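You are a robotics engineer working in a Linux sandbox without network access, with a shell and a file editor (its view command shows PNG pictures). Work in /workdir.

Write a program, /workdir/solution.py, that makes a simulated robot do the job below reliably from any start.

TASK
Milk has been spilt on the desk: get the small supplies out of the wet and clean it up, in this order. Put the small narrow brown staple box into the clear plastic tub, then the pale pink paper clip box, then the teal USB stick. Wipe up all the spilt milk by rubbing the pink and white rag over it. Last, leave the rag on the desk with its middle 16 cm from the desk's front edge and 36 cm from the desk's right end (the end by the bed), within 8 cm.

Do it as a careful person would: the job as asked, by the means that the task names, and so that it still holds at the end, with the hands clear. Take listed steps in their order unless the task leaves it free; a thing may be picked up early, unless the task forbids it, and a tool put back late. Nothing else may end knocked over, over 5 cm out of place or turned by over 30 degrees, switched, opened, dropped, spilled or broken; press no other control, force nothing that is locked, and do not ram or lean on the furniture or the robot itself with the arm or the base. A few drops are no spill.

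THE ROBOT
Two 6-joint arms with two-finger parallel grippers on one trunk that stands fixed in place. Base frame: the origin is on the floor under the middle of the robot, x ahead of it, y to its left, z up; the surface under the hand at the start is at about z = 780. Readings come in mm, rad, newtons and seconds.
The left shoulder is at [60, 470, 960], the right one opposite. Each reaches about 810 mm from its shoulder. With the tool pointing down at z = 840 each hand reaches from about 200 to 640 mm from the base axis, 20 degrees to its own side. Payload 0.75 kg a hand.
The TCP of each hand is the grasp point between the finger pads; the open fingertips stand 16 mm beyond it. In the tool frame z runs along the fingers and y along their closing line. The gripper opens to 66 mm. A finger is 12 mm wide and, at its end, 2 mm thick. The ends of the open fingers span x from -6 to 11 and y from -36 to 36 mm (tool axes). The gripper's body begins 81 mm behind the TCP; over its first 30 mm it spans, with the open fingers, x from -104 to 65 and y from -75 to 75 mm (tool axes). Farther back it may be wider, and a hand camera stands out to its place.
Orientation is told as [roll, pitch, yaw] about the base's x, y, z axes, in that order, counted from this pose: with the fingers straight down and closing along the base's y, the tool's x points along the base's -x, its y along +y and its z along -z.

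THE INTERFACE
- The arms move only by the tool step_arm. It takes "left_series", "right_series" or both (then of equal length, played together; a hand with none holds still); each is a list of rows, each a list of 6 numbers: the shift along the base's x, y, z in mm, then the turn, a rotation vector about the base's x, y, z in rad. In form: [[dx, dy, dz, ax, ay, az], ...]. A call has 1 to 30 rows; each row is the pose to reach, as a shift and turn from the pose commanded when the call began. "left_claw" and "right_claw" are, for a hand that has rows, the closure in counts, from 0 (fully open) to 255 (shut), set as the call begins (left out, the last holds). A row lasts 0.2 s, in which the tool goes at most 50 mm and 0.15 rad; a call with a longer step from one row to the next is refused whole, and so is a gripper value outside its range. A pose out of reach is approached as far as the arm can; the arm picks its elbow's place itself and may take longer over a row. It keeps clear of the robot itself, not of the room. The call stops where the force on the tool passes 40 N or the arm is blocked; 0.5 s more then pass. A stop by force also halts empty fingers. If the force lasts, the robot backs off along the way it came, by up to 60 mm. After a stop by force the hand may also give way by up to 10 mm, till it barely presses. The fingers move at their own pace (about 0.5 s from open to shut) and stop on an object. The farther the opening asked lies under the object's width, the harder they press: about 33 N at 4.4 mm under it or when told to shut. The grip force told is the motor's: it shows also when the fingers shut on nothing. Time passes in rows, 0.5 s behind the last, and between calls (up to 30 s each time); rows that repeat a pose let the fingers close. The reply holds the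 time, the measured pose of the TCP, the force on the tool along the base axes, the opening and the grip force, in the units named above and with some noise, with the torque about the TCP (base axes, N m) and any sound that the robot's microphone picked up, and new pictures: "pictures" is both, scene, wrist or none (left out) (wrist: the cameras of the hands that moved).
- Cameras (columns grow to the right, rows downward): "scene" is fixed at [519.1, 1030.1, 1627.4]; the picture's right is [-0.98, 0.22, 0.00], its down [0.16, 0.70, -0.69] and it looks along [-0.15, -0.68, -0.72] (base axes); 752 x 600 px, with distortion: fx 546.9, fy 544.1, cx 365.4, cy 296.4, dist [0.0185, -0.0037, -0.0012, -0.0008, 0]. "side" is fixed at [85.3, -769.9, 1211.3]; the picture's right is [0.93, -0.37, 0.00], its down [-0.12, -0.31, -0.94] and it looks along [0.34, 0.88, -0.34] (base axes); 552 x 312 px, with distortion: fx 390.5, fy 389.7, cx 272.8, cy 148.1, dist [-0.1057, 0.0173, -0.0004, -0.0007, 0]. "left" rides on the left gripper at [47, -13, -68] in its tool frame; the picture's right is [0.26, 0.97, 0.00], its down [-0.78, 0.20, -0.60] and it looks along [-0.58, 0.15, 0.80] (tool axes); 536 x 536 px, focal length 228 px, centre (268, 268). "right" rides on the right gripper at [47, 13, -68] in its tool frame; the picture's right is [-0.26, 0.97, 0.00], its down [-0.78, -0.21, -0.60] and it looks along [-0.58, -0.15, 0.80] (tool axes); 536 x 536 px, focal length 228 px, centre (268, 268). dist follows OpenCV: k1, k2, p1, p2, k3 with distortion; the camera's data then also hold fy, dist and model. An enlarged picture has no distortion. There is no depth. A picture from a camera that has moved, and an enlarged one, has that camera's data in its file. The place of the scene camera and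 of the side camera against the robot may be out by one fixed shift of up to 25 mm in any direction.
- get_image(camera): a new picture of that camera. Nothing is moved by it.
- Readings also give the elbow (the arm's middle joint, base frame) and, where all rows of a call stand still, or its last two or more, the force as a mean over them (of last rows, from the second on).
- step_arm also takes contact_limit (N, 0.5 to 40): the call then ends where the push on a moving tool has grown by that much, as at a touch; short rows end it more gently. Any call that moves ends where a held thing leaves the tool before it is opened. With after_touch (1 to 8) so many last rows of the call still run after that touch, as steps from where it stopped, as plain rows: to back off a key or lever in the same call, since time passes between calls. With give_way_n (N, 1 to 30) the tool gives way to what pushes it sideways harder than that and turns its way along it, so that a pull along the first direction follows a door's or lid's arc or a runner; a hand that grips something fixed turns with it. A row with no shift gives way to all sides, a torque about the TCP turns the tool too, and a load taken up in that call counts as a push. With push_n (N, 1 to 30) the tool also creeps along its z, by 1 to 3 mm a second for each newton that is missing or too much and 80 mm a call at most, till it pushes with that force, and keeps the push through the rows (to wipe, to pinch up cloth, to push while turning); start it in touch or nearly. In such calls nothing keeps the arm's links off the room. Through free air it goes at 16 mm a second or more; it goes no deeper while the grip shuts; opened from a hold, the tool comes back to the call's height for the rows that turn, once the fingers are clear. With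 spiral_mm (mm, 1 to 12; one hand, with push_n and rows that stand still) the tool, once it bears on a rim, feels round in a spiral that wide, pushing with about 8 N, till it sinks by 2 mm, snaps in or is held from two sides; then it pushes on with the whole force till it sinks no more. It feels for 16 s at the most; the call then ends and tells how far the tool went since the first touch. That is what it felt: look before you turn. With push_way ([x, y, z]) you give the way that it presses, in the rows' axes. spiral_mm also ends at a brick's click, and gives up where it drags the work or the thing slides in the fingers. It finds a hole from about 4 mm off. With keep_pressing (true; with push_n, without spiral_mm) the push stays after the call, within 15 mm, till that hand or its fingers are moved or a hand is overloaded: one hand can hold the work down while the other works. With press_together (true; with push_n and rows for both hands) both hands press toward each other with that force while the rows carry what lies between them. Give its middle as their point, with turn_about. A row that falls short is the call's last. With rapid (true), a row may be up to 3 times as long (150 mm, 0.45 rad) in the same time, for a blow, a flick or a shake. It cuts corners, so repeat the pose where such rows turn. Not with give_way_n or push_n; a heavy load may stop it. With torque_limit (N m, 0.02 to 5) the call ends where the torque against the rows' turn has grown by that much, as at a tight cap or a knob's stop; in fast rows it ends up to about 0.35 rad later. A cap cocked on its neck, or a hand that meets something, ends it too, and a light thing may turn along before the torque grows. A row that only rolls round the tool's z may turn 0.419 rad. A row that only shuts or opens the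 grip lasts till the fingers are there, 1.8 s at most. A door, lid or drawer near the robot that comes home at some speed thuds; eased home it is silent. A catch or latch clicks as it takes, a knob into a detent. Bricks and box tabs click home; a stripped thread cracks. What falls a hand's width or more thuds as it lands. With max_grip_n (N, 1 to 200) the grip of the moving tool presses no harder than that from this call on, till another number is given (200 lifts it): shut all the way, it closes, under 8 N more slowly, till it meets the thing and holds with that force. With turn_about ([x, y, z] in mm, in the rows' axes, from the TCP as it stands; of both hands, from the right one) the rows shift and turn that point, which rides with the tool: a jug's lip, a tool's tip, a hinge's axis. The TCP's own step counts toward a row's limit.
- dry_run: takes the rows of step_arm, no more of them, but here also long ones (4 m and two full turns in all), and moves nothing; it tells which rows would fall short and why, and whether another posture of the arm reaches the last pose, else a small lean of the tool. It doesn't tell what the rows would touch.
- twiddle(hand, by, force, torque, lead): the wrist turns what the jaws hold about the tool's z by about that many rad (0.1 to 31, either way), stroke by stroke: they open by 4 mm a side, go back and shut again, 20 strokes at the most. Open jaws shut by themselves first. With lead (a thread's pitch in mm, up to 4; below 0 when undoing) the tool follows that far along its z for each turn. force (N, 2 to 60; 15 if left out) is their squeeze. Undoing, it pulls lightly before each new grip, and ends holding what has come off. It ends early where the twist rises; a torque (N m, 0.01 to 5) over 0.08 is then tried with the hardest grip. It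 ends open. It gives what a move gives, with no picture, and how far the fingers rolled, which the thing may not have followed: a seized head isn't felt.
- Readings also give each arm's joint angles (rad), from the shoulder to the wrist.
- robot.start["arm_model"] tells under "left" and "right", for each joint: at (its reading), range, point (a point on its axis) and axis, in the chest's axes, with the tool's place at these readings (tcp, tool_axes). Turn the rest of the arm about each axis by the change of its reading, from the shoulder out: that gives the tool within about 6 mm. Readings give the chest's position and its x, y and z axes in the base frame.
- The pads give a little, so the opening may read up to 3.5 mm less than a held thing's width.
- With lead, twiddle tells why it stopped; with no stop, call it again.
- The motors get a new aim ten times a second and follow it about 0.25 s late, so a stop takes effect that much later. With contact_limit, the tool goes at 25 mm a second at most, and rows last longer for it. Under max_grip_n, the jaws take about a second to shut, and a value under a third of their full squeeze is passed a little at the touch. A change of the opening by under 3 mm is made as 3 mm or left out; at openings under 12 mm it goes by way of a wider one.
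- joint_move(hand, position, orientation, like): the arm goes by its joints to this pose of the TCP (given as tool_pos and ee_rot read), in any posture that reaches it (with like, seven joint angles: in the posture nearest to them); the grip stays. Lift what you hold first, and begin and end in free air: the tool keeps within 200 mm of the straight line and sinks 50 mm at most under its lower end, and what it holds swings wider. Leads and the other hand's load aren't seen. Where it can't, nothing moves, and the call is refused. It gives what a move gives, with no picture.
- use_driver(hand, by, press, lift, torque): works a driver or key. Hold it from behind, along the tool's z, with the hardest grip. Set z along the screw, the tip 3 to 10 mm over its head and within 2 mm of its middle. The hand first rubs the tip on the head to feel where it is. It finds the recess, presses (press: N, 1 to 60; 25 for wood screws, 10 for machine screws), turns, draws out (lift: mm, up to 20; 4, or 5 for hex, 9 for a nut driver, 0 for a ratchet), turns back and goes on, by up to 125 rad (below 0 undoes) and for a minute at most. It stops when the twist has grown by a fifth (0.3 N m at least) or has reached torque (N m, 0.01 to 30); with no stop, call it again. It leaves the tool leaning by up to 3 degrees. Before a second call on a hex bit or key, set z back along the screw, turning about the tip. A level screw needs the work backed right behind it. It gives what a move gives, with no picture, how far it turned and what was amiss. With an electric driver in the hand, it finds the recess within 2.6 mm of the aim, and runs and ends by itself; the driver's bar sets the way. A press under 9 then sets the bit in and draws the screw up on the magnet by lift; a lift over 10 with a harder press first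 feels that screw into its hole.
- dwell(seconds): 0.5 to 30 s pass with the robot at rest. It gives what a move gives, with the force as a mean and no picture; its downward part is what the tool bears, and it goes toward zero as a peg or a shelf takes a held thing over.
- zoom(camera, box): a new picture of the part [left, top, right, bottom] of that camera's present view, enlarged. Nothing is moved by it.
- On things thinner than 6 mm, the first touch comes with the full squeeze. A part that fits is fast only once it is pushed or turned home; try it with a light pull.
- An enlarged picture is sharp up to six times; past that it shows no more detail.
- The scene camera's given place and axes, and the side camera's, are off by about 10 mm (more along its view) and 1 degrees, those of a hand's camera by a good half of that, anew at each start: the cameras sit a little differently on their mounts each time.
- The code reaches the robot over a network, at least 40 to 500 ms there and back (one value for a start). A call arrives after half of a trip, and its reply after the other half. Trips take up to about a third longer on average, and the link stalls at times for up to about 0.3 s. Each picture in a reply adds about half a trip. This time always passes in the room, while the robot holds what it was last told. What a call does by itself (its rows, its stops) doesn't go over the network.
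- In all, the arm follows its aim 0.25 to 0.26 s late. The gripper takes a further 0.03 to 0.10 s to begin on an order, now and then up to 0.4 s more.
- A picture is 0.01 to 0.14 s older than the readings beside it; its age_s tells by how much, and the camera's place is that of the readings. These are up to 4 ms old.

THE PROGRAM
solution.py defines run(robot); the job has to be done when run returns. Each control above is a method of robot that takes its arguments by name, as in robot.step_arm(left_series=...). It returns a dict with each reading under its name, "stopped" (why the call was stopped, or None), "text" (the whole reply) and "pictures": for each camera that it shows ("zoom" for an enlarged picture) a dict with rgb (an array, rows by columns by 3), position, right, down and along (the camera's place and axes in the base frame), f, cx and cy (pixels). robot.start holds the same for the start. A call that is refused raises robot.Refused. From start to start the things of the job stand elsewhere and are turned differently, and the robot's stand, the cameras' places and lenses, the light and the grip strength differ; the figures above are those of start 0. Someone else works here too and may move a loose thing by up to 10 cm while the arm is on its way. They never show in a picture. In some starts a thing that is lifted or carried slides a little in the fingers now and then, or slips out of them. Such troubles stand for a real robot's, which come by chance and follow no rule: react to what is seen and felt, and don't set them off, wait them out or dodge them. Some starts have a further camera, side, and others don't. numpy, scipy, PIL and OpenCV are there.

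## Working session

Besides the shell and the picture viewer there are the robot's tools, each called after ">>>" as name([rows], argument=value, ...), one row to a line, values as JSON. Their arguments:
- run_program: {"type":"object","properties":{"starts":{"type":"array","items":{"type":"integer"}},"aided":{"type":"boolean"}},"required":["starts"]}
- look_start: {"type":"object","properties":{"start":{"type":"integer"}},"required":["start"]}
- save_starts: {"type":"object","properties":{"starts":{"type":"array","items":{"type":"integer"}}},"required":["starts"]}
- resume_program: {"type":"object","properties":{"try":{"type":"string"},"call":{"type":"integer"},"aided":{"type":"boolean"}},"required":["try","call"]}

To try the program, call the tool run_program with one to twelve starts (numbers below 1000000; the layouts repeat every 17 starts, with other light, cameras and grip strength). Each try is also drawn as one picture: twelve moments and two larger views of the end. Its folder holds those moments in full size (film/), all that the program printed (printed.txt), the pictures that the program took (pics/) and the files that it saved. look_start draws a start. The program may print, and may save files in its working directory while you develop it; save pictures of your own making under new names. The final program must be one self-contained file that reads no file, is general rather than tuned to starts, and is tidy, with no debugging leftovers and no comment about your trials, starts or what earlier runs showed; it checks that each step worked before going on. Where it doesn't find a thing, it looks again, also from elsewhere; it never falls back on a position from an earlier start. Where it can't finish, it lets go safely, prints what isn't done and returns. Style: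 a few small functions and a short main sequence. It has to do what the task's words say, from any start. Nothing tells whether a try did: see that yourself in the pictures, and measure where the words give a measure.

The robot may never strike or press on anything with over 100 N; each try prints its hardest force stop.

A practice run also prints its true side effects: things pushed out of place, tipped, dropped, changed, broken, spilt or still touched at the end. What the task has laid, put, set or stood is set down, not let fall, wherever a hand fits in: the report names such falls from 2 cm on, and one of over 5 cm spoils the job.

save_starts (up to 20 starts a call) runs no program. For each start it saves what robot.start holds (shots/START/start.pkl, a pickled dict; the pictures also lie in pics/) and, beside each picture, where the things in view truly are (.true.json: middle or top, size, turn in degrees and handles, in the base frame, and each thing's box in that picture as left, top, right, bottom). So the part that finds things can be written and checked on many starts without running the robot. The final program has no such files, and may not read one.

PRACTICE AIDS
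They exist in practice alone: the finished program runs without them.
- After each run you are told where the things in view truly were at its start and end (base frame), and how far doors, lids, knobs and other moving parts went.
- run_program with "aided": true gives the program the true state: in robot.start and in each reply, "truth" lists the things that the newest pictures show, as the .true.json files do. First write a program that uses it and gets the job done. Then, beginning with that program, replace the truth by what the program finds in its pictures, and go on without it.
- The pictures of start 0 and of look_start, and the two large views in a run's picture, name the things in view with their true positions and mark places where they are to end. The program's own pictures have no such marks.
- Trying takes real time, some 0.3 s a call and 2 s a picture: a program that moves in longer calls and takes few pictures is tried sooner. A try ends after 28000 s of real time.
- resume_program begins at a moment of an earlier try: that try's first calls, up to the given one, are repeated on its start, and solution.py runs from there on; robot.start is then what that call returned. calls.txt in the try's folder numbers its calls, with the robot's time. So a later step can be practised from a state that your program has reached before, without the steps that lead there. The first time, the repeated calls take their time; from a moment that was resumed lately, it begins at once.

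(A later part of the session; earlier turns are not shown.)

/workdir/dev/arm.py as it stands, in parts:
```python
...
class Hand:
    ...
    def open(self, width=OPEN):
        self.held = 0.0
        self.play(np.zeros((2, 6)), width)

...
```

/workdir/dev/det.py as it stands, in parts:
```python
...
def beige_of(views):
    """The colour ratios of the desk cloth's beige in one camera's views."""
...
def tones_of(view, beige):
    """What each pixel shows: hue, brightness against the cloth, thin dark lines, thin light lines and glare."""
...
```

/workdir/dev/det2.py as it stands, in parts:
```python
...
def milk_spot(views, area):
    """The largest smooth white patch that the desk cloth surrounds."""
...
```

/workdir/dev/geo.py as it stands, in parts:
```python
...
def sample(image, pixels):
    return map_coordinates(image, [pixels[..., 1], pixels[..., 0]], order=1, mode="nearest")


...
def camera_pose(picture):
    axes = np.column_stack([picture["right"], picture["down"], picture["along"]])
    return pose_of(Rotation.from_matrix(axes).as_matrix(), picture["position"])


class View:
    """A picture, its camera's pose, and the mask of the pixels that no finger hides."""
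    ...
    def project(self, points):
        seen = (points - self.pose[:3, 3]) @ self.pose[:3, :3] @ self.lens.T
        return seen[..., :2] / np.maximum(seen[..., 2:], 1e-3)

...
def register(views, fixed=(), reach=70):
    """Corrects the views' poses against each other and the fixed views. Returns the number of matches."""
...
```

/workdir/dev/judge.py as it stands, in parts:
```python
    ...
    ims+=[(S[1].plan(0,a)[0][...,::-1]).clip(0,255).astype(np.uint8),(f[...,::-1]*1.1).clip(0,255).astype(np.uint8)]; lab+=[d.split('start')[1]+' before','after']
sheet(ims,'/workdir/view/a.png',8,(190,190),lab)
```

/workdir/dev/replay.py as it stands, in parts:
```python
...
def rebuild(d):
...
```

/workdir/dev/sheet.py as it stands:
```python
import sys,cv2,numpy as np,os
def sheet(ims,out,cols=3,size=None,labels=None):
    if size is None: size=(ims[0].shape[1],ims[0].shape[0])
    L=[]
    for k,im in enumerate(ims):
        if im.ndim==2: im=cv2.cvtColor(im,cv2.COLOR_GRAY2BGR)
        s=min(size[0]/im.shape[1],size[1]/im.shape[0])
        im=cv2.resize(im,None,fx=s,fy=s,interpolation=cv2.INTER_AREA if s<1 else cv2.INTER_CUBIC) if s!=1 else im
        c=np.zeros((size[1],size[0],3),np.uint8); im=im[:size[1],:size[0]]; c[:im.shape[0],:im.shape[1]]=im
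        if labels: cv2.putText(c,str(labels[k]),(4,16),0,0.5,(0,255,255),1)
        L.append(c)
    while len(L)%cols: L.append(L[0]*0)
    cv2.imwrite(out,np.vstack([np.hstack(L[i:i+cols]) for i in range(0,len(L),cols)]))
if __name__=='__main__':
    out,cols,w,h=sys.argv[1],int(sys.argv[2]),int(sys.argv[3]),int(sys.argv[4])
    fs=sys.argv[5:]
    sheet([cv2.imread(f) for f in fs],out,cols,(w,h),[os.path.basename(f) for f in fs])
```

```bash
cd /workdir && cat runs/023_start618034/calls.txt | tail -28 | tr '\n' ';'; echo; ls runs/023_start618034/pics/*.png | xargs -n1 basename | tr '\n' ' '; echo; ls runs/023_start777121/pics/*.png | xargs -n1 basename | sed 's/.png//' | tr '\n' ' '; echo; cat dev/wrap.py; cat dev/build.py; cat dev/s.sh dev/n.sh; python3 dev/judge.py 023_start{4821,17350,90217,123457,250001,381966,500503,777121,904413}
```

```text
16 15.4 s get_image;17 34.6 s step_arm;18 35.6 s step_arm;19 35.8 s get_image;20 37.8 s step_arm;21 38.0 s get_image;22 40.0 s step_arm;23 40.2 s get_image;24 42.5 s step_arm;25 43.8 s step_arm;26 46.9 s step_arm;27 48.7 s step_arm;28 49.7 s step_arm;29 51.6 s step_arm;30 52.5 s step_arm;31 53.4 s step_arm;32 54.3 s step_arm;33 55.3 s step_arm;34 56.2 s step_arm;35 59.3 s step_arm;36 60.2 s step_arm;37 63.3 s step_arm;38 66.5 s step_arm;39 69.6 s step_arm;40 70.5 s step_arm;41 71.8 s step_arm;42 73.5 s step_arm;43 74.6 s step_arm;
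000_left.png 000_right.png 000_scene.png 000_side.png 002_left.png 004_left.png 007_left.png 009_left.png 011_right.png 014_right.png 016_right.png 018_right.png 022_right.png 024_right.png 027_right.png 
000_left 000_right 000_scene 000_side 002_left 004_left 006_left 009_left 011_right 013_right 016_right 018_right 022_left 025_left 029_left 040_left 054_left 057_left 059_left 061_left 065_right 069_left 071_left 074_left 078_right 082_left 084_left 086_left 090_right 095_left 098_left 100_left 103_left 106_right 110_left 112_left 114_left 118_right 121_left 124_left 126_left 129_right 134_left 137_left 139_left 142_left 145_right 149_left 151_left 153_left 157_right 160_left 162_left 165_left 168_right 173_left 176_left 178_left 188_left 190_left 192_left 196_right 199_left 201_left 203_left 207_right 210_left 212_left 215_left 219_right 223_left 226_left 230_left 240_left 253_left 255_left 257_left 263_left 275_left 289_left 292_right 294_right 297_right 321_left 342_left 361_left 372_right 
import pickle as _pk, traceback as _tb
_LOG=[]; _NOTES=[]
def note(*a):
    def f(x):
        if isinstance(x,tuple) and hasattr(x,'_fields'): return type(x).__name__[0]+'('+' '.join(f(np.degrees(v) if k in('yaw','lean') else v) for k,v in zip(x._fields,x))+')'
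        if isinstance(x,np.ndarray): return '['+' '.join(f(float(v)) for v in x.ravel())+']'
        if isinstance(x,(float,np.floating)): return '%.2f'%x if abs(x)<1 else '%.1f'%x
        return str(x)
    _NOTES.append('#%d '%(len(_LOG)-1)+' '.join(f(x) for x in a))
class _Spy:
    def __init__(s,r): s._r=r; s.start=r.start; s.Refused=r.Refused; _LOG.append(('start',{},r.start))
    def __getattr__(s,n):
        def call(**k):
            if MODE=='ragslip' and n=='step_arm' and 'right_series' in k:
                import inspect; st=[f.function for f in inspect.stack()]
                key='lift' if st[3:5]==['rise','with_rag'] else 'rub' if 'slide' in st else 'aside' if st[3:5]==['travel','rub'] else 'goal' if 'lay_rag' in st and 'travel' in st else None
                _COUNT[key]=_COUNT.get(key,0)+1
                if (key,_COUNT[key]) in (('lift',2),('rub',4),('aside',2),('goal',2)):
                    note('INJECT',key)
                    for c in (100,255): _LOG.append(('step_arm',dict(right_series=[[0]*6]*4,right_claw=c),s._r.step_arm(right_series=[[0]*6]*4,right_claw=c)))
            o=getattr(s._r,n)(**k); _LOG.append((n,k,o))
            if o.get('stopped'): note('STOPPED',o['stopped'])
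            return o
        return call
_run=run
if MODE=='supplies': STEPS=STEPS[:4]
_COUNT={}
if MODE in('rag','ragslip'): STEPS=STEPS[:1]+STEPS[4:]
def run(robot):
    try: _run(_Spy(robot))
    except Exception: _NOTES.append(_tb.format_exc()); print(_NOTES[-1][-400:])
    open('notes.txt','w').write('\n'.join(_NOTES)+'\n'); _pk.dump(_LOG,open('log.pkl','wb'))

_locate=locate
_NAMES={'staple box':'staple box','paper clip box':'paper clip box','USB stick':'usb stick','tub':'clear tub','rag':'pink rag'}
def locate(thing,views,area):
    spot=_locate(thing,views,area)
    t=next((t for t in _LOG[-1][2].get('truth',[]) if t['name']==_NAMES.get(thing.name)),None)
    if t and len(views)==1 and area[0]<t['centre'][0]<area[1] and area[2]<t['centre'][1]<area[3]:
        off=apart(spot.place,t['centre'])
        if thing is not TUB and (spot.score<SURE or off>12):
            note('MISS',thing.name,spot,t['centre'])
            if HELP and thing is STAPLES and t['centre'][2]<800:
                if off<6: return spot._replace(score=0.5)
                return Spot(np.array(t['centre'][:2]),np.radians(t['yaw']),thing.sizes[t['centre'][2]<790],0.5)
    return spot
import re,sys
parts=['geo','det','det2','arm','job']
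src='\n\n\n'.join(re.sub(r'^from (geo|det|det2|arm) import \*\n','',open(f'/workdir/dev/{p}.py').read(),flags=re.M).strip() for p in parts)+'\n'
src=open('/workdir/dev/head.txt').read()+src
if sys.argv[1]=='final': src=re.sub(r'^ *note\(.*\n','',src,flags=re.M)
else: src+='\nMODE=%r\nHELP=%r\n'%(sys.argv[1],len(sys.argv)>2)+open('/workdir/dev/wrap.py').read()
open('/workdir/solution.py','w').write(src)
#!/bin/bash
# one-line summaries of dev runs
for r in /workdir/runs/$1_start*; do echo -n "$(basename $r): "; /workdir/dev/n.sh $(basename $r) 200| grep -E "set|milk left|rag off|SLIP|STOP|MISS|Error|in tub" | sed 's/milk left False/m/g; s/ A([^)]*)//g; s/stopped in row.*hand)://; s/; the comm.*//' | awk '/in tub/{l[NR]=$0;t[$4]=$0;next}{printf "%s; ",$0} END{for(k in t){n=split(t[k],a,"["); printf "%s [%s ",k,a[n]}; print ""}'; done
#!/bin/bash
# notes of a run, shortened
grep -v "^#[0-9]* spots" /workdir/runs/$1/notes.txt | sed 's/(160, 110, 60)//g; s/(62, 15, 26)//; s/(58, 40, 22)//; s/(40, 18, 8)//; s/paper clip box/clips/; s/staple box/staples/; s/USB stick/usb/' | cut -c1-${2:-120}
023_start123457 film on dark cloth after each pass: 44% 0% 0%
023_start17350 film on dark cloth after each pass: 35% 0% 0%
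023_start250001 film on dark cloth after each pass: 19% 0% 0%
023_start381966 film on dark cloth after each pass: 60% 1% 2%
023_start4821 film on dark cloth after each pass: 8% 0% 0%
023_start500503 film on dark cloth after each pass: 39% 0% 0%
023_start777121 film on dark cloth after each pass: 84% 1% 1%
023_start90217 film on dark cloth after each pass: 25% 0% 1%
023_start904413 film on dark cloth after each pass: 61% 2% 1%
```

View /workdir/runs/023_start618034/film.png

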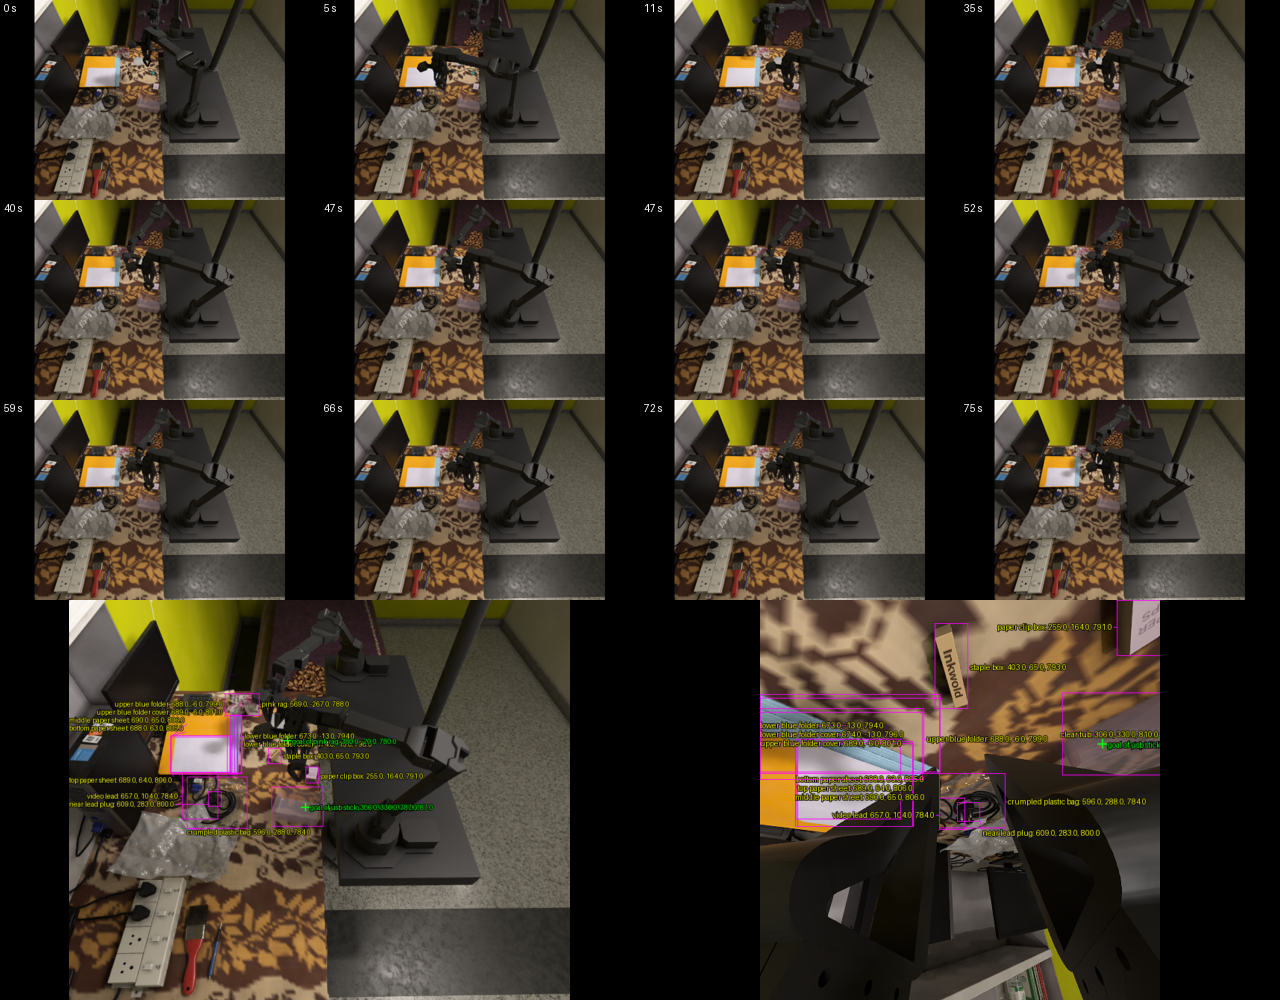

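```bash
cd /workdir && cp solution.py dev/final_v1.py && python3 - <<'E'
import sys,glob,os
sys.path.insert(0,'/workdir/dev')
from replay import *
F=[f for f in sorted(glob.glob('/workdir/runs/023_start777121/pics/*.png')) if not os.path.basename(f).startswith('000')][13:]
F=F[:16]+F[28:52]
sheet([cv2.imread(f)[60:420,90:450] for f in F],'/workdir/view/x1.png',8,(190,190),[os.path.basename(f)[:5] for f in F])
E
python3 dev/build.py supplies; cat dev/calls.py
```

```text
import pickle,sys,numpy as np
d=sys.argv[1]; a,b=int(sys.argv[2]),int(sys.argv[3])
L=pickle.load(open(d+'/log.pkl','rb'))
for i,(n,k,o) in enumerate(L):
    if not a<=i<=b: continue
    if n!='step_arm':
        print(i,n,k,[(t['name'][:5],t['centre']) for t in o.get('truth',[]) if t['name'] in('staple box','paper clip box','usb stick','clear tub','pink rag')] if len(sys.argv)>4 else ''); continue
    h='left' if 'left_series' in k else 'right'; r=np.array(k[h+'_series'])
    print(i,h[0],len(r),r[-1,:3].round().astype(int),np.degrees(r[-1,3:]).round().astype(int),{x.replace(h+'_',''):y for x,y in k.items() if 'series' not in x and x!='push_way'} or '','->',o[h+'_tool_pos'],'w',o[h+'_width'],o[h+'_finger_force'],'F',np.round(o[h+'_force']).astype(int),o['time_s'],(o['stopped'] or '')[:60],[x for x in o['text'].split('\n') if 'sound' in x or 'short' in x or 'hear' in x] or '')
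```

>>> run_program(starts=[618034,777121], aided=true)

```text
start 618034: the program ran to its end; ended at 248 s after 151 calls; force stops 0; side effects: none; picture: runs/024_start618034/film.png
truly, at the start (base frame, mm): staple box middle [456.0, -22.0, 793.0], turned 74.0 degrees; clear tub middle [306.0, 330.0, 810.0], turned -102.0 degrees; paper clip box middle [255.0, 164.0, 791.0], turned -10.0 degrees; usb stick middle [275.0, -1.0, 784.0], turned -90.0 degrees; pink rag middle [569.0, -267.0, 788.0], its own corners [[487.0, -201.0, 781.0], [535.0, -323.0, 781.0], [646.0, -342.0, 785.0], [647.0, -190.0, 781.0]], 46% lying open; front desk strip top [355.0, 285.0, 780.0], turned -90.0 degrees; near power lead middle [586.0, 303.0, 786.0]; crumpled plastic bag middle [596.0, 288.0, 784.0], its own corners [[509.0, 391.0, 787.0], [519.0, 202.0, 780.0], [680.0, 184.0, 781.0], [678.0, 383.0, 780.0]], 80% lying open; near lead plug middle [609.0, 283.0, 800.0], turned 35.0 degrees; video lead middle [657.0, 104.0, 784.0]
truly, at the end (base frame, mm): staple box middle [333.0, 323.0, 797.0], turned 77.0 degrees; clear tub middle [295.0, 333.0, 810.0], turned -103.0 degrees; paper clip box middle [294.0, 333.0, 795.0], turned -12.0 degrees; usb stick middle [251.0, 333.0, 788.0], turned -107.0 degrees; pink rag middle [569.0, -267.0, 788.0], its own corners [[487.0, -201.0, 781.0], [535.0, -323.0, 781.0], [646.0, -342.0, 785.0], [647.0, -190.0, 781.0]], 46% lying open; front desk strip top [355.0, 285.0, 780.0], turned -90.0 degrees; near power lead middle [586.0, 303.0, 786.0]; crumpled plastic bag middle [596.0, 288.0, 784.0], its own corners [[509.0, 391.0, 787.0], [519.0, 202.0, 780.0], [680.0, 184.0, 781.0], [678.0, 383.0, 780.0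]], 80% lying open; near lead plug middle [609.0, 283.0, 800.0], turned 35.0 degrees; near lead connector middle [654.0, 318.0, 789.0], turned -174.0 degrees; small bubble wrap scrap middle [665.0, 345.0, 798.0], its own corners [[611.0, 360.0, 790.0], [646.0, 292.0, 809.0], [718.0, 331.0, 787.0], [681.0, 398.0, 783.0]], 95% lying open
truly, parts that move: socket one switch turns from -11 (shut) to 11 (open) degrees: -11 at the start, -11 to -11 on the way, -11 at the end; lower blue folder cover turns from 0 (shut) to 178 (open) degrees: -0 at the start, -0 to -0 on the way, -0 at the end; upper blue folder cover turns from 0 (shut) to 178 (open) degrees: -0 at the start, -0 to -0 on the way, -0 at the end; yellow folder cover turns from 0 (shut) to 178 (open) degrees: -0 at the start, -0 to -0 on the way, -0 at the end; right ctrl key slides from 0 (shut) to 3 (open) mm: -0 at the start, -0 to -0 on the way, -0 at the end; left key slides from 0 (shut) to 3 (open) mm: -0 at the start, -0 to -0 on the way, -0 at the end; number pad dot key slides from 0 (shut) to 3 (open) mm: -0 at the start, -0 to -0 on the way, -0 at the end; number pad zero key slides from 0 (shut) to 3 (open) mm: -0 at the start, -0 to -0 on the way, -0 at the end

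start 777121: the program ran to its end; ended at 208 s after 137 calls; force stops 0; side effects: none; picture: runs/024_start777121/film.png
truly, at the start (base frame, mm): staple box middle [412.0, -21.0, 793.0], turned 178.0 degrees; clear tub middle [365.0, 274.0, 810.0], turned -57.0 degrees; paper clip box middle [284.0, 57.0, 791.0], turned 12.0 degrees; usb stick middle [275.0, -51.0, 784.0], turned -90.0 degrees; pink rag middle [569.0, -317.0, 788.0], its own corners [[487.0, -251.0, 781.0], [535.0, -373.0, 781.0], [646.0, -392.0, 785.0], [647.0, -240.0, 781.0]], 46% lying open; front desk strip top [355.0, 235.0, 780.0], turned -90.0 degrees
truly, at the end (base frame, mm): staple box middle [335.0, 259.0, 797.0], turned 127.0 degrees; clear tub middle [373.0, 279.0, 810.0], turned -54.0 degrees; paper clip box middle [363.0, 279.0, 795.0], turned 36.0 degrees; usb stick middle [407.0, 299.0, 788.0], turned 177.0 degrees; pink rag middle [569.0, -317.0, 788.0], its own corners [[487.0, -251.0, 781.0], [535.0, -373.0, 781.0], [646.0, -392.0, 785.0], [647.0, -240.0, 781.0]], 46% lying open; front desk strip top [355.0, 235.0, 780.0], turned -90.0 degrees; near power lead middle [586.0, 253.0, 786.0]; crumpled plastic bag middle [596.0, 238.0, 784.0], its own corners [[509.0, 341.0, 787.0], [519.0, 152.0, 780.0], [680.0, 134.0, 781.0], [678.0, 333.0, 780.0]], 80% lying open; near lead plug middle [609.0, 233.0, 800.0], turned 35.0 degrees; near lead connector middle [654.0, 268.0, 789.0], turned -174.0 degrees; small bubble wrap scrap middle [665.0, 295.0, 798.0], its own corners [[611.0, 310.0, 790.0], [646.0, 242.0, 809.0], [718.0, 281.0, 787.0], [681.0, 348.0, 783.0]], 95% lying open; near video lead plug middle [687.0, 181.0, 788.0], turned 172.0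 degrees; video lead middle [657.0, 54.0, 784.0]; far lead connector middle [699.0, 149.0, 789.0], turned 178.0 degrees; far video lead plug middle [715.0, 333.0, 787.0], turned -22.0 degrees; large bubble wrap middle [683.0, 439.0, 805.0], its own corners [[530.0, 553.0, 842.0], [504.0, 372.0, 820.0], [831.0, 304.0, 830.0], [865.0, 522.0, 838.0]], 86% lying open
truly, parts that move: socket one switch turns from -11 (shut) to 11 (open) degrees: -11 at the start, -11 to -11 on the way, -11 at the end; lower blue folder cover turns from 0 (shut) to 178 (open) degrees: -0 at the start, -0 to -0 on the way, -0 at the end; upper blue folder cover turns from 0 (shut) to 178 (open) degrees: -0 at the start, -0 to -0 on the way, -0 at the end; yellow folder cover turns from 0 (shut) to 178 (open) degrees: -0 at the start, -0 to -0 on the way, -0 at the end; number pad zero key slides from 0 (shut) to 3 (open) mm: -0 at the start, -0 to -0 on the way, -0 at the end; number pad dot key slides from 0 (shut) to 3 (open) mm: -0 at the start, -0 to -0 on the way, -0 at the end; right key slides from 0 (shut) to 3 (open) mm: -0 at the start, -0 to -0 on the way, -0 at the end; down key slides from 0 (shut) to 3 (open) mm: -0 at the start, -0 to -0 on the way, -0 at the end
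```

```bash
cd /workdir && cp dev/final_v1.py solution.py; python3 dev/calls.py runs/024_start618034 30 48 | cut -c1-190; dev/n.sh 024_start777121 150 | sed -n 1,40p
```

```text
30 r 1 [ -2   3 -21] [-1  3  0]  -> [404.7, 59.0, 903.2] w 14.3 10.1 F [-20 -27  -4] 52.5  
31 r 1 [  1  -1 -30] [0 0 0]  -> [408.0, 60.4, 879.0] w 14.3 10.0 F [3 5 7] 53.4  
32 r 1 [-2 -3 -6] [0 0 0]  -> [406.5, 57.3, 866.2] w 14.3 9.9 F [3 7 3] 54.3  
33 r 1 [0 0 7] [0 0 0]  -> [404.8, 54.6, 866.2] w 14.3 9.8 F [-14 -21  -4] 55.2  
34 r 1 [1 3 7] [ 1 -1  0]  -> [407.0, 56.5, 868.7] w 14.3 9.9 F [ -6 -10  -3] 56.3  
35 r 12 [0 0 0] [0 0 0] {'push_n': 5} -> [409.1, 60.6, 850.8] w 14.3 9.9 F [2 6 6] 59.4  
36 r 12 [0 0 0] [0 0 0] {'push_n': 5} -> [408.1, 59.8, 811.8] w 14.3 9.5 F [0 0 6] 62.5  
37 r 12 [0 0 0] [0 0 0] {'push_n': 5} -> [409.8, 61.8, 805.7] w 14.3 9.7 F [-3 -4  9] 65.6  
38 r 1 [ 0  0 10] [0 0 0]  -> [409.3, 61.1, 805.5] w 14.3 9.8 F [-4 -4  2] 66.5  
39 r 2 [0 0 0] [0 0 0] {'claw': 172} -> [409.2, 61.0, 805.5] w 21.3 0.1 F [1 1 2] 68.7  
40 r 3 [-3 -3 97] [-1  1  0]  -> [403.1, 52.1, 871.7] w 21.3 0.0 F [-2 -2 -8] 70.0  
41 r 1 [ 3  6 31] [ 3 -2  0]  -> [408.3, 58.5, 902.4] w 21.3 0.1 F [-3 -3 -9] 71.0  
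42 r 2 [0 0 0] [0 0 0] {'claw': 0} -> [408.8, 60.3, 905.9] w 66.1 0.0 F [19 27  0] 72.4  
43 r 12 [-109 -411  167] [-10  19 -56]  -> [306.3, -343.0, 1100.9] w 66.1 0.0 F [12  6  7] 75.5  
44 l 8 [  97 -296   -8] [ -6 -13 -49]  -> [393.0, 88.8, 1065.8] w 66.1 0.1 F [-13  16 -11] 77.8  
45 get_image {'camera': 'left'} 
46 l 10 [  13  -21 -169] [ 16   5 -71]  -> [405.2, 67.3, 898.2] w 66.1 0.0 F [-19  21  -4] 82.8  
47 get_image {'camera': 'left'} 
48 l 1 [ -1  -1 -39] [-4 -1  0]  -> [403.7, 66.0, 851.9] w 66.1 0.1 F [ 13 -14   1] 85.0  
#19 sees staples S([412.0 -24.0] 179.0  0.69)
#24 sees staples S([412.0 -24.0] 179.0  0.65)
#27 sees staples S([412.0 -24.0] 179.0  0.65)
#30 down [412.6 -23.5 803.5] A(412.0 -24.0 805.0 -1.0 15.0)
#37 tub S([366.0 269.0] 33.0  0.84) S([367.5 269.5] 33.0  0.60)
#44 set 14.2 [327.9 248.1 805.9] A(330.0 245.6 806.0 -57.0 15.0)
#49 sees tub S([366.0 271.0] 33.0  0.70)
#49 in tub staples S([330.0 252.0] 126.0  0.65) [-40.5 3.7]
#51 MISS clips S([283.5 54.5] 99.0  0.29) [284.0, 57.0, 791.0]
#51 sees clips S([283.5 54.5] 99.0  0.29)
#53 MISS clips S([285.0 54.0] 102.0  0.23) [284.0, 57.0, 791.0]
#53 sees clips S([285.0 54.0] 102.0  0.23)
#55 MISS clips S([507.5 -79.5] 129.0  0.14) [284.0, 57.0, 791.0]
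#55 sees clips S([507.5 -79.5] 129.0  0.14)
#58 sees clips S([285.0 55.0] 102.0  0.81)
#61 MISS clips S([283.5 54.0] 100.0  0.30) [284.0, 57.0, 791.0]
#61 sees clips S([283.5 54.0] 100.0  0.30)
#63 MISS clips S([283.5 54.0] 99.0  0.25) [284.0, 57.0, 791.0]
#63 sees clips S([283.5 54.0] 99.0  0.25)
#65 MISS clips S([504.5 -79.5] 132.0  0.14) [284.0, 57.0, 791.0]
#65 sees clips S([504.5 -79.5] 132.0  0.14)
#68 sees clips S([285.0 55.0] 102.0  0.82)
#71 MISS clips S([283.5 54.0] 99.0  0.31) [284.0, 57.0, 791.0]
#71 sees clips S([283.5 54.0] 99.0  0.31)
#73 MISS clips S([283.5 54.0] 97.0  0.25) [284.0, 57.0, 791.0]
#73 sees clips S([283.5 54.0] 97.0  0.25)
#75 MISS clips S([609.5 79.5] 160.0 (58, 22, 40) 0.29) [284.0, 57.0, 791.0]
#75 sees clips S([609.5 79.5] 160.0 (58, 22, 40) 0.29)
#78 sees clips S([285.0 55.0] 102.0  0.81)
#82 MISS clips S([285.0 55.0] 101.0  0.33) [284.0, 57.0, 791.0]
#82 sees clips S([285.0 55.0] 101.0  0.33)
#85 sees clips S([285.0 55.0] 102.0  0.49)
#87 sees clips S([285.0 55.0] 101.0  0.54)
#89 down [286.8 54.5 807.3] A(285.0 55.0 805.0 -79.0 0.00)
#95 tub S([366.0 271.0] 33.0  0.70) S([366.0 270.0] 34.0  0.38)
#101 set 39.3 [366.5 275.2 817.7] A(367.4 271.9 806.0 -57.0 0.00)
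#106 sees tub S([366.0 270.0] 33.0  0.72)
#106 in tub staples S([330.0 251.0] 126.0  0.67) [-40.5 3.7]
#106 in tub clips S([368.5 277.0] 125.0  0.81) [5.9 4.5]
#108 sees usb S([276.0 -47.0] 90.0  0.86)
```

View /workdir/view/x1.png

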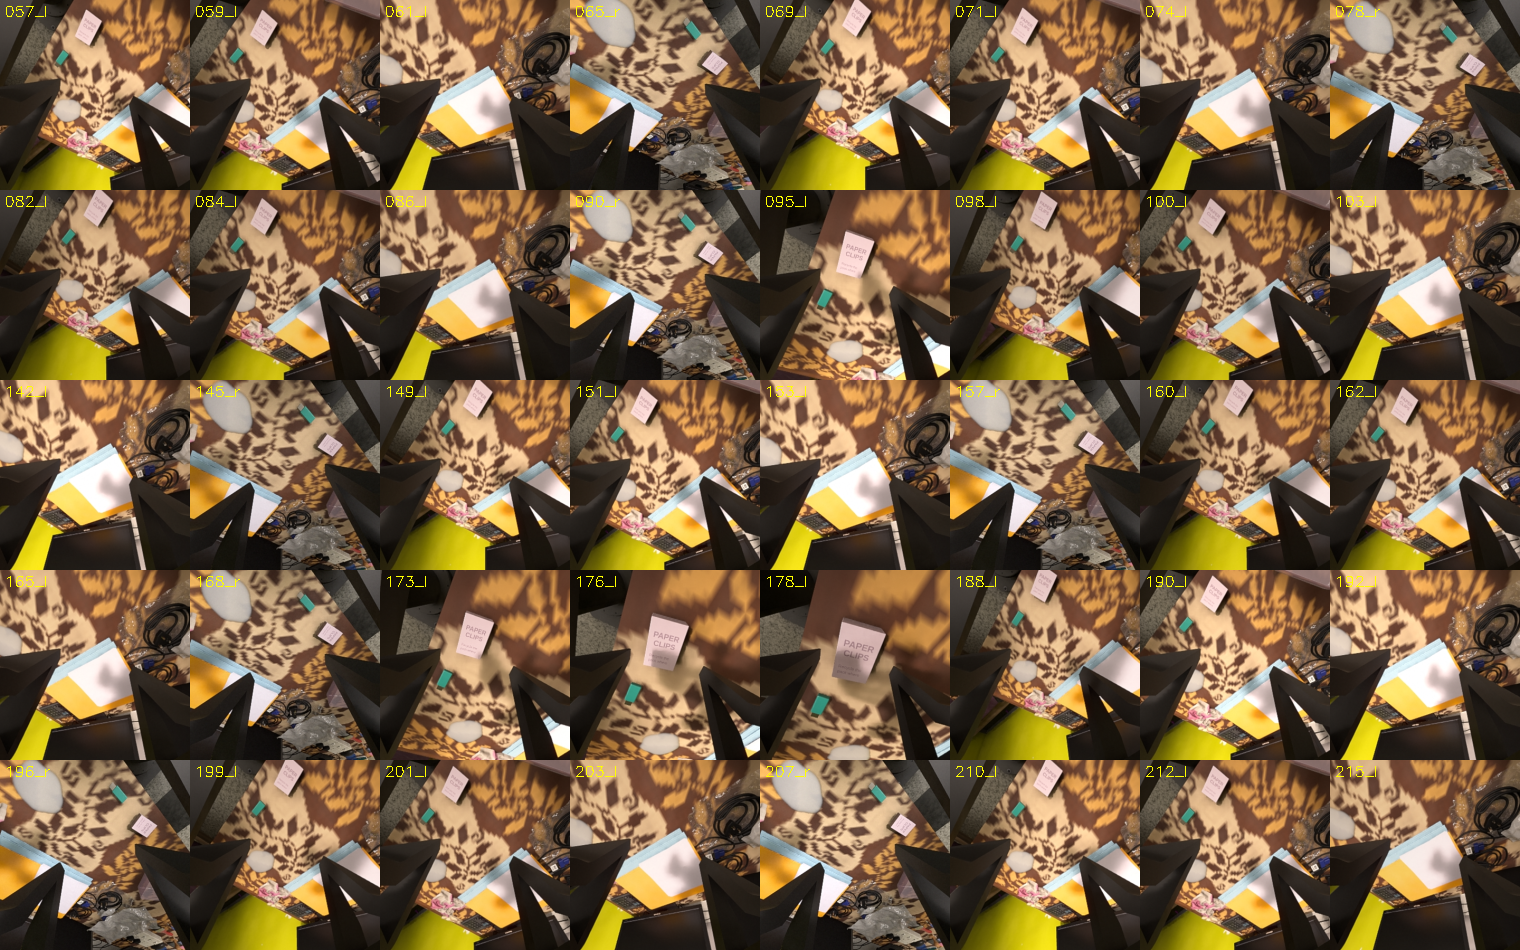

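```bash
cd /workdir && cat dev/replay.py | head -60; cat > dev/cliptones.py <<'E'
"""Survey views of final tries, cached with tones; the clip box's true place by layout."""
import sys,glob,json,os,pickle
sys.path.insert(0,'/workdir/dev')
from replay import *
from multiprocessing import Pool
def load(f):
    p=json.load(open(f[:-4]+'.json')); p['rgb']=cv2.imread(f)[...,::-1]
    return View(p,camera_pose(p))
def one(d):
    out='/tmp/surv_'+os.path.basename(d)+'.pkl'
    if os.path.exists(out): return
    L=[load(f) for f in sorted(glob.glob(d+'/pics/*_left.png'))[1:5]]; R=[load(f) for f in sorted(glob.glob(d+'/pics/*_right.png'))[1:5]]
    register(L+R)
    pickle.dump([(v.rgb.astype(np.uint8),v.pose,v.lens) for v in L+R],open(out,'wb'))
if __name__=='__main__':
    cv2.setNumThreads(1)
    with Pool(4) as p: p.map(one,sorted(glob.glob('/workdir/runs/02[0-3]_start*')))
E
nproc; time python3 dev/cliptones.py; ls /tmp/surv_* | wc -l; ls shots | wc -l; ls shots/100/pics
```

```text
"""Replays a logged try up to its survey, and gives registered views of any later picture."""
import pickle,sys,importlib.util,os
sys.path.insert(0,'/workdir/dev')
import numpy as np,cv2
from sheet import sheet
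import job
from job import *
job.note=lambda *a:None
def rebuild(d):
    L=pickle.load(open(d+'/log.pkl','rb'))
    class R: start=L[0][2]
    desk=Desk(R); pics=[(i,k['camera']) for i,(n,k,o) in enumerate(L) if n=='get_image']
    it=iter(pics[:8])
    for h in desk.hands:
        h.go=lambda *a,**k:None
        h.picture=lambda:(lambda i,c:L[i][2]['pictures'][c])(*next(it))
    desk.survey()
    V={}
    for i,c in pics[8:]:
        h=getattr(desk,c); h.reply=next(o for n,k,o in L[i::-1] if n in('step_arm','start'))
        h.picture=lambda:L[i][2]['pictures'][c]
        V[i]=h.look(desk.map); V[i].truth={t['name']:t for t in L[i][2].get('truth',[])}; V[i].hand=c; V[i].width=h.width; V[i].tcp=h.pose
    return desk,V
def shown(v):
    im=v.rgb.copy(); im[v.free==0]*=(0.5,0.5,1.0); im[v.free==0]+=(0,0,60)
    return np.clip(im,0,255).astype(np.uint8)[...,::-1].copy()
def grey(x): return (np.clip(x,0,1)*255).astype(np.uint8)
View.shows=lambda s,p:sample(s.free,s.project(p))>0
2
27
97
000_left.json
000_left.png
000_left.true.json
000_right.json
000_right.png
000_right.true.json
000_scene.json
000_scene.png
000_scene.true.json
000_side.json
000_side.png
000_side.true.json
real	0m58.271s
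user	1m53.630s
sys	0m0.708s
```

```bash
cd /workdir && cat > dev/cliptones2.py <<'E'
import sys,glob,json,os,pickle
sys.path.insert(0,'/workdir/dev')
from replay import *
TR={}
for s in range(100,117):
    for cam in ('scene','left','right','side'):
        f=f'/workdir/shots/{s}/pics/000_{cam}.true.json'
        if os.path.exists(f):
            J=json.load(open(f)); J=J if isinstance(J,list) else J.get('things',J)
            for t in J: TR.setdefault(s%17,{})[t['name']]=t
def views(f):
    V=[]
    for rgb,pose,lens in pickle.load(open(f,'rb')):
        v=View({'rgb':rgb,'f':1,'cx':0,'cy':0},pose); v.lens=lens; V.append(v)
    for S in (V[:4],V[4:]):
        b=beige_of(S)
        for v in S: v.tones=tones_of(v,b); v.beige=b
    return V
def at(v,p,r=8):
    g=np.array([[p[0]+a,p[1]+b,p[2]] for a in np.linspace(-r,r,7) for b in np.linspace(-r,r,7)])
    px=v.project(g)
    if px.min()<5 or px.max()>530 or px[:,1].max()>300: return None
    return [np.median(sample(c,px)) for c in v.tones[:3]]+[np.median(sample(v.rgb[...,k],px)) for k in range(3)]
if __name__=='__main__':
  for f in sorted(glob.glob('/tmp/surv_*')):
    s=int(f.split('start')[1][:-4]); T=TR[s%17]; V=views(f); out=''
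    for name,dz,SS in (('paper clip box',11,(V[:4],V[4:])),('clear tub',-28,(V[:4],))):
        p=np.array(T[name]['centre'])+(0,0,dz)
        for S in SS:
            m=[x for x in (at(v,p) for v in S) if x]
            out+=' | '+('%5.2f %5.2f %4.2f'%tuple(np.median(m,0)[:3]) if m else ' '*16)
    print('%6d'%s,'%.2f %.2f'%tuple(V[0].beige),out)
E
python3 dev/cliptones2.py
```

```text
   300 0.12 0.28  | -0.03 -0.26 1.13 | -0.03 -0.27 1.00 |  0.02 -0.18 0.65
   301 0.12 0.23  | -0.07 -0.31 1.13 | -0.04 -0.26 1.08 |  0.01 -0.24 0.76
   302 0.10 0.17  | -0.04 -0.26 1.13 |                  |  0.01 -0.19 0.68
   303 0.15 0.28  | -0.04 -0.26 1.02 | -0.07 -0.24 0.65 |  0.06 -0.17 0.71
   304 0.14 0.27  | -0.03 -0.27 1.17 | -0.03 -0.27 1.15 | -0.01 -0.24 0.55
   305 0.12 0.20  | -0.04 -0.26 0.92 |                  | -0.01 -0.22 0.53
   306 0.27 0.35  | -0.06 -0.32 1.19 | -0.03 -0.28 1.14 | -0.01 -0.24 0.75
   307 0.11 0.18  | -0.03 -0.26 1.13 | -0.03 -0.26 1.05 |  0.01 -0.19 0.65
   308 0.10 0.17  | -0.04 -0.24 1.02 | -0.03 -0.25 1.01 | -0.01 -0.23 0.55
   309 0.15 0.27  | -0.06 -0.30 1.20 | -0.04 -0.26 1.12 |  0.04 -0.21 0.73
   310 0.07 0.15  | -0.03 -0.26 1.14 | -0.04 -0.26 1.03 | -0.01 -0.21 0.55
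   311 0.18 0.28  | -0.05 -0.27 1.21 | -0.03 -0.27 1.16 |  0.04 -0.21 0.80
   312 0.08 0.12  | -0.04 -0.25 1.16 | -0.03 -0.26 1.16 |  0.00 -0.19 0.65
   313 0.12 0.18  | -0.03 -0.25 1.04 |                  |  0.02 -0.21 0.63
   314 0.10 0.23  | -0.07 -0.30 1.14 | -0.04 -0.26 1.09 |  0.01 -0.23 0.82
   315 0.15 0.23  | -0.04 -0.26 1.19 | -0.04 -0.26 1.11 |  0.06 -0.17 0.72
   316 0.12 0.24  | -0.06 -0.30 1.14 | -0.04 -0.26 1.15 | -0.00 -0.26 0.70
123457 0.17 0.24  | -0.06 -0.30 1.15 | -0.04 -0.26 1.11 |  0.04 -0.20 0.72
 17350 0.18 0.28  | -0.06 -0.31 1.16 | -0.03 -0.27 1.14 | -0.01 -0.27 0.69
250001 0.15 0.18  | -0.02 -0.25 1.02 |                  |  0.02 -0.21 0.58
381966 0.12 0.28  | -0.05 -0.31 1.16 | -0.03 -0.27 1.18 | -0.01 -0.26 0.69
  4821 0.12 0.21  | -0.07 -0.28 1.15 | -0.04 -0.24 1.16 | -0.01 -0.26 0.66
500503 0.12 0.21  | -0.04 -0.26 1.17 | -0.05 -0.26 1.13 |  0.02 -0.19 0.70
618034 0.15 0.23  | -0.03 -0.25 1.08 |                  | -0.00 -0.22 0.59
777121 0.24 0.33  | -0.08 -0.31 1.16 | -0.04 -0.26 1.14 | -0.01 -0.24 0.74
 90217 0.15 0.23  | -0.03 -0.27 1.13 | -0.03 -0.26 1.12 | -0.01 -0.24 0.55
904413 0.18 0.28  | -0.07 -0.30 1.16 |                  | -0.00 -0.23 0.70
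```

```bash
cd /workdir && cat > dev/cliptones3.py <<'E'
from cliptones2 import *
import matplotlib; matplotlib.use('Agg'); import matplotlib.pyplot as plt
pts={k:[] for k in ('clips','milk','paper','tub','beige','rag')}
for f in sorted(glob.glob('/tmp/surv_*')):
    s=int(f.split('start')[1][:-4]); T=TR[s%17]; V=views(f); off=np.array(T['pink rag']['centre'])-(569,-267,788)
    m=milk_spot(V[4:],(230,600,-330,20)).place
    for v in V:
        for k,p in (('clips',np.array(T['paper clip box']['centre'])+(0,0,11)),('tub',np.array(T['clear tub']['centre'])+(0,0,-28)),('milk',np.r_[m,780]),('paper',off+(610,60,798)),('rag',off+(500,-215,783))):
            x=at(v,p)
            if x: pts[k].append(x[:3])
d,V=rebuild('/workdir/runs/024_start777121'); late=[]
for i,v in V.items():
    x=at(v,(284,57,802))
    if x and i<88: late.append(x[:3]); print(i,v.hand,np.round(x,2))
fig,ax=plt.subplots(figsize=(8,6))
for k,p in pts.items():
    if p: p=np.array(p); p=p[p[:,2]>0.45]; ax.scatter(p[:,0],p[:,1],s=10,label=k)
late=np.array(late); ax.scatter(late[:,0],late[:,1],marker='x',c='k',label='777121 later'); ax.legend(); ax.grid(); ax.set_xlim(-0.3,0.15); ax.set_ylim(-0.45,0); ax.set_xlabel('red'); ax.set_ylabel('yellow')
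fig.savefig('/workdir/view/a.png',dpi=90)
E
cd dev && python3 cliptones3.py
```

```text
Traceback (most recent call last):
  File "/workdir/dev/cliptones3.py", line 2, in <module>
    import matplotlib; matplotlib.use('Agg'); import matplotlib.pyplot as plt
    ^^^^^^^^^^^^^^^^^
ModuleNotFoundError: No module named 'matplotlib'
```

```bash
cd /workdir/dev && python3 - <<'E'
s=open('cliptones3.py').read()
s=s.replace("import matplotlib; matplotlib.use('Agg'); import matplotlib.pyplot as plt\n","")
s=s[:s.index("fig,ax=")]+'''
pts['late']=late; pickle.dump(pts,open('/tmp/pts.pkl','wb'))
im=np.full((540,640,3),255,np.uint8); P=lambda r,y:(int((r+0.3)*1400),int(-y*1200))
for r in np.arange(-0.3,0.16,0.05): cv2.line(im,P(r,0),P(r,-0.45),(220,)*3); cv2.putText(im,'%.2f'%r,(P(r,0)[0],535),0,0.4,0)
for y in np.arange(-0.4,0,0.05): cv2.line(im,P(-0.3,y),P(0.16,y),(220,)*3); cv2.putText(im,'%.2f'%y,P(-0.3,y),0,0.4,0)
C=dict(clips=(200,0,255),milk=(255,100,0),paper=(0,160,0),tub=(120,120,120),rag=(0,160,255),late=(0,0,0))
for n,(k,c) in enumerate(C.items()):
    cv2.putText(im,k,(570,20+18*n),0,0.5,c)
    for p in pts[k]:
        if p[2]>0.45: cv2.circle(im,P(*p[:2]),2,c,-1)
cv2.imwrite('/workdir/view/a.png',im)
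'''
open('cliptones3.py','w').write(s)
E
python3 cliptones3.py
```

```text
37 left [-7.0000e-02 -3.2000e-01  1.4000e+00  2.3309e+02  1.9825e+02  1.9551e+02]
49 left [-7.0000e-02 -3.1000e-01  1.1600e+00  2.2536e+02  1.9204e+02  1.8954e+02]
51 left [-8.0000e-02 -3.1000e-01  1.0700e+00  2.3205e+02  1.9661e+02  1.9505e+02]
53 left [-8.0000e-02 -3.1000e-01  1.1100e+00  2.4279e+02  2.0695e+02  2.0479e+02]
58 right [-3.0000e-02 -2.6000e-01  1.0200e+00  2.1962e+02  1.9283e+02  1.9763e+02]
61 left [-7.0000e-02 -3.2000e-01  1.0600e+00  2.3130e+02  1.9862e+02  1.9525e+02]
63 left [-8.0000e-02 -3.1000e-01  1.1000e+00  2.3553e+02  2.0202e+02  1.9922e+02]
68 right [-3.0000e-02 -2.6000e-01  1.0200e+00  2.2216e+02  1.9529e+02  2.0003e+02]
71 left [-7.0000e-02 -3.1000e-01  1.0700e+00  2.2761e+02  1.9477e+02  1.9219e+02]
73 left [-8.0000e-02 -3.1000e-01  1.0800e+00  2.2959e+02  1.9599e+02  1.9408e+02]
78 right [-3.0000e-02 -2.6000e-01  1.0100e+00  2.1765e+02  1.9165e+02  1.9606e+02]
82 left [-8.0000e-02 -3.1000e-01  1.1200e+00  2.1932e+02  1.8835e+02  1.8614e+02]
85 left [-7.0000e-02 -3.1000e-01  1.0800e+00  2.2818e+02  1.9139e+02  1.9081e+02]
87 left [-5.0000e-02 -3.0000e-01  8.4000e-01  1.6319e+02  1.3512e+02  1.3157e+02]
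```

View /workdir/view/a.png

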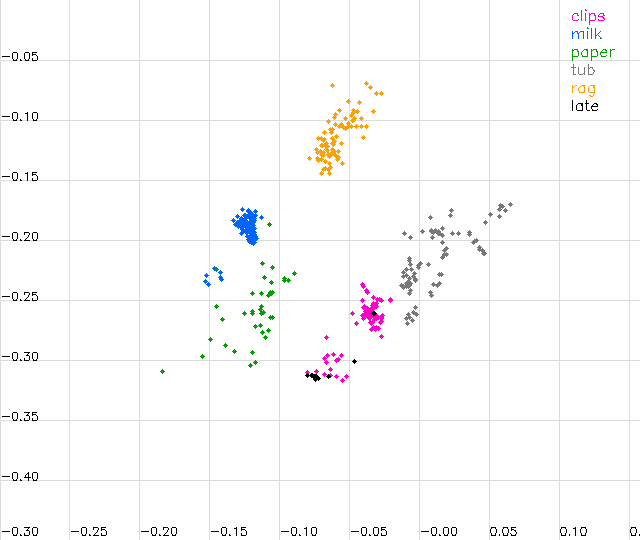

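```bash
cd /workdir/dev && grep -n "STRIP" *.py | grep -v cliptones | head; cat > cliptones4.py <<'E'
from cliptones2 import *
import det
rows={}
for f in sorted(glob.glob('/tmp/surv_*')):
    s=int(f.split('start')[1][:-4]); T=TR[s%17]; p=np.array(T['paper clip box']['centre'])+(0,0,11); V=views(f)
    for side,S in (('L',V[:4]),('R',V[4:])):
        m=[x for x in (at(v,p) for v in S) if x]
        if not m: continue
        raw=np.median(m,0)[:2]+S[0].beige
        for ymax in (500,200,120,60):
            det.STRIP=(230,530,-380,ymax); rows.setdefault((side,ymax),[]).append(raw-beige_of(S))
        det.STRIP=(230,530,-380,500)
for k,r in rows.items(): r=np.array(r); print(k,len(r),'mean',r.mean(0).round(3),'min',r.min(0).round(3),'max',r.max(0).round(3))
E
python3 cliptones4.py
```

```text
det.py:21:    plans = [view.plan(area=STRIP, image=blur(view.rgb, 1)) for view in views]
det_old.py:22:    pixels = np.concatenate([flat[valid] for flat, valid in (view.plan(area=STRIP, image=blur(view.rgb, 1)) for view in views)])
det_old.py:57:STRIP = (230, 530, -380, 500)
det_v2.py:22:    pixels = np.concatenate([flat[valid] for flat, valid in (view.plan(area=STRIP, image=blur(view.rgb, 1)) for view in views)])
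det_v2.py:62:STRIP = (230, 530, -380, 500)
det_v3.py:21:    pixels = np.concatenate([flat[valid] for flat, valid in (view.plan(area=STRIP, image=blur(view.rgb, 1)) for view in views)])
final_v1.py:18:STRIP = (230, 530, -380, 500)           # the part of it that is mostly bare cloth
final_v1.py:236:    plans = [view.plan(area=STRIP, image=blur(view.rgb, 1)) for view in views]
geo.py:13:STRIP = (230, 530, -380, 500)           # the part of it that is mostly bare cloth
('L', 500) 27 mean [-0.046 -0.276] min [-0.078 -0.316] max [-0.021 -0.244]
('L', 200) 27 mean [-0.037 -0.256] min [-0.049 -0.276] max [-0.021 -0.231]
('L', 120) 27 mean [-0.036 -0.256] min [-0.049 -0.276] max [-0.021 -0.231]
('L', 60) 27 mean [-0.038 -0.257] min [-0.049 -0.276] max [-0.021 -0.231]
('R', 500) 21 mean [-0.037 -0.261] min [-0.07 -0.28] max [-0.027 -0.239]
('R', 200) 21 mean [-0.037 -0.261] min [-0.07 -0.28] max [-0.027 -0.239]
('R', 120) 21 mean [-0.038 -0.26 ] min [-0.07 -0.28] max [-0.027 -0.231]
('R', 60) 21 mean [-0.038 -0.26 ] min [-0.07 -0.28] max [-0.027 -0.231]
```

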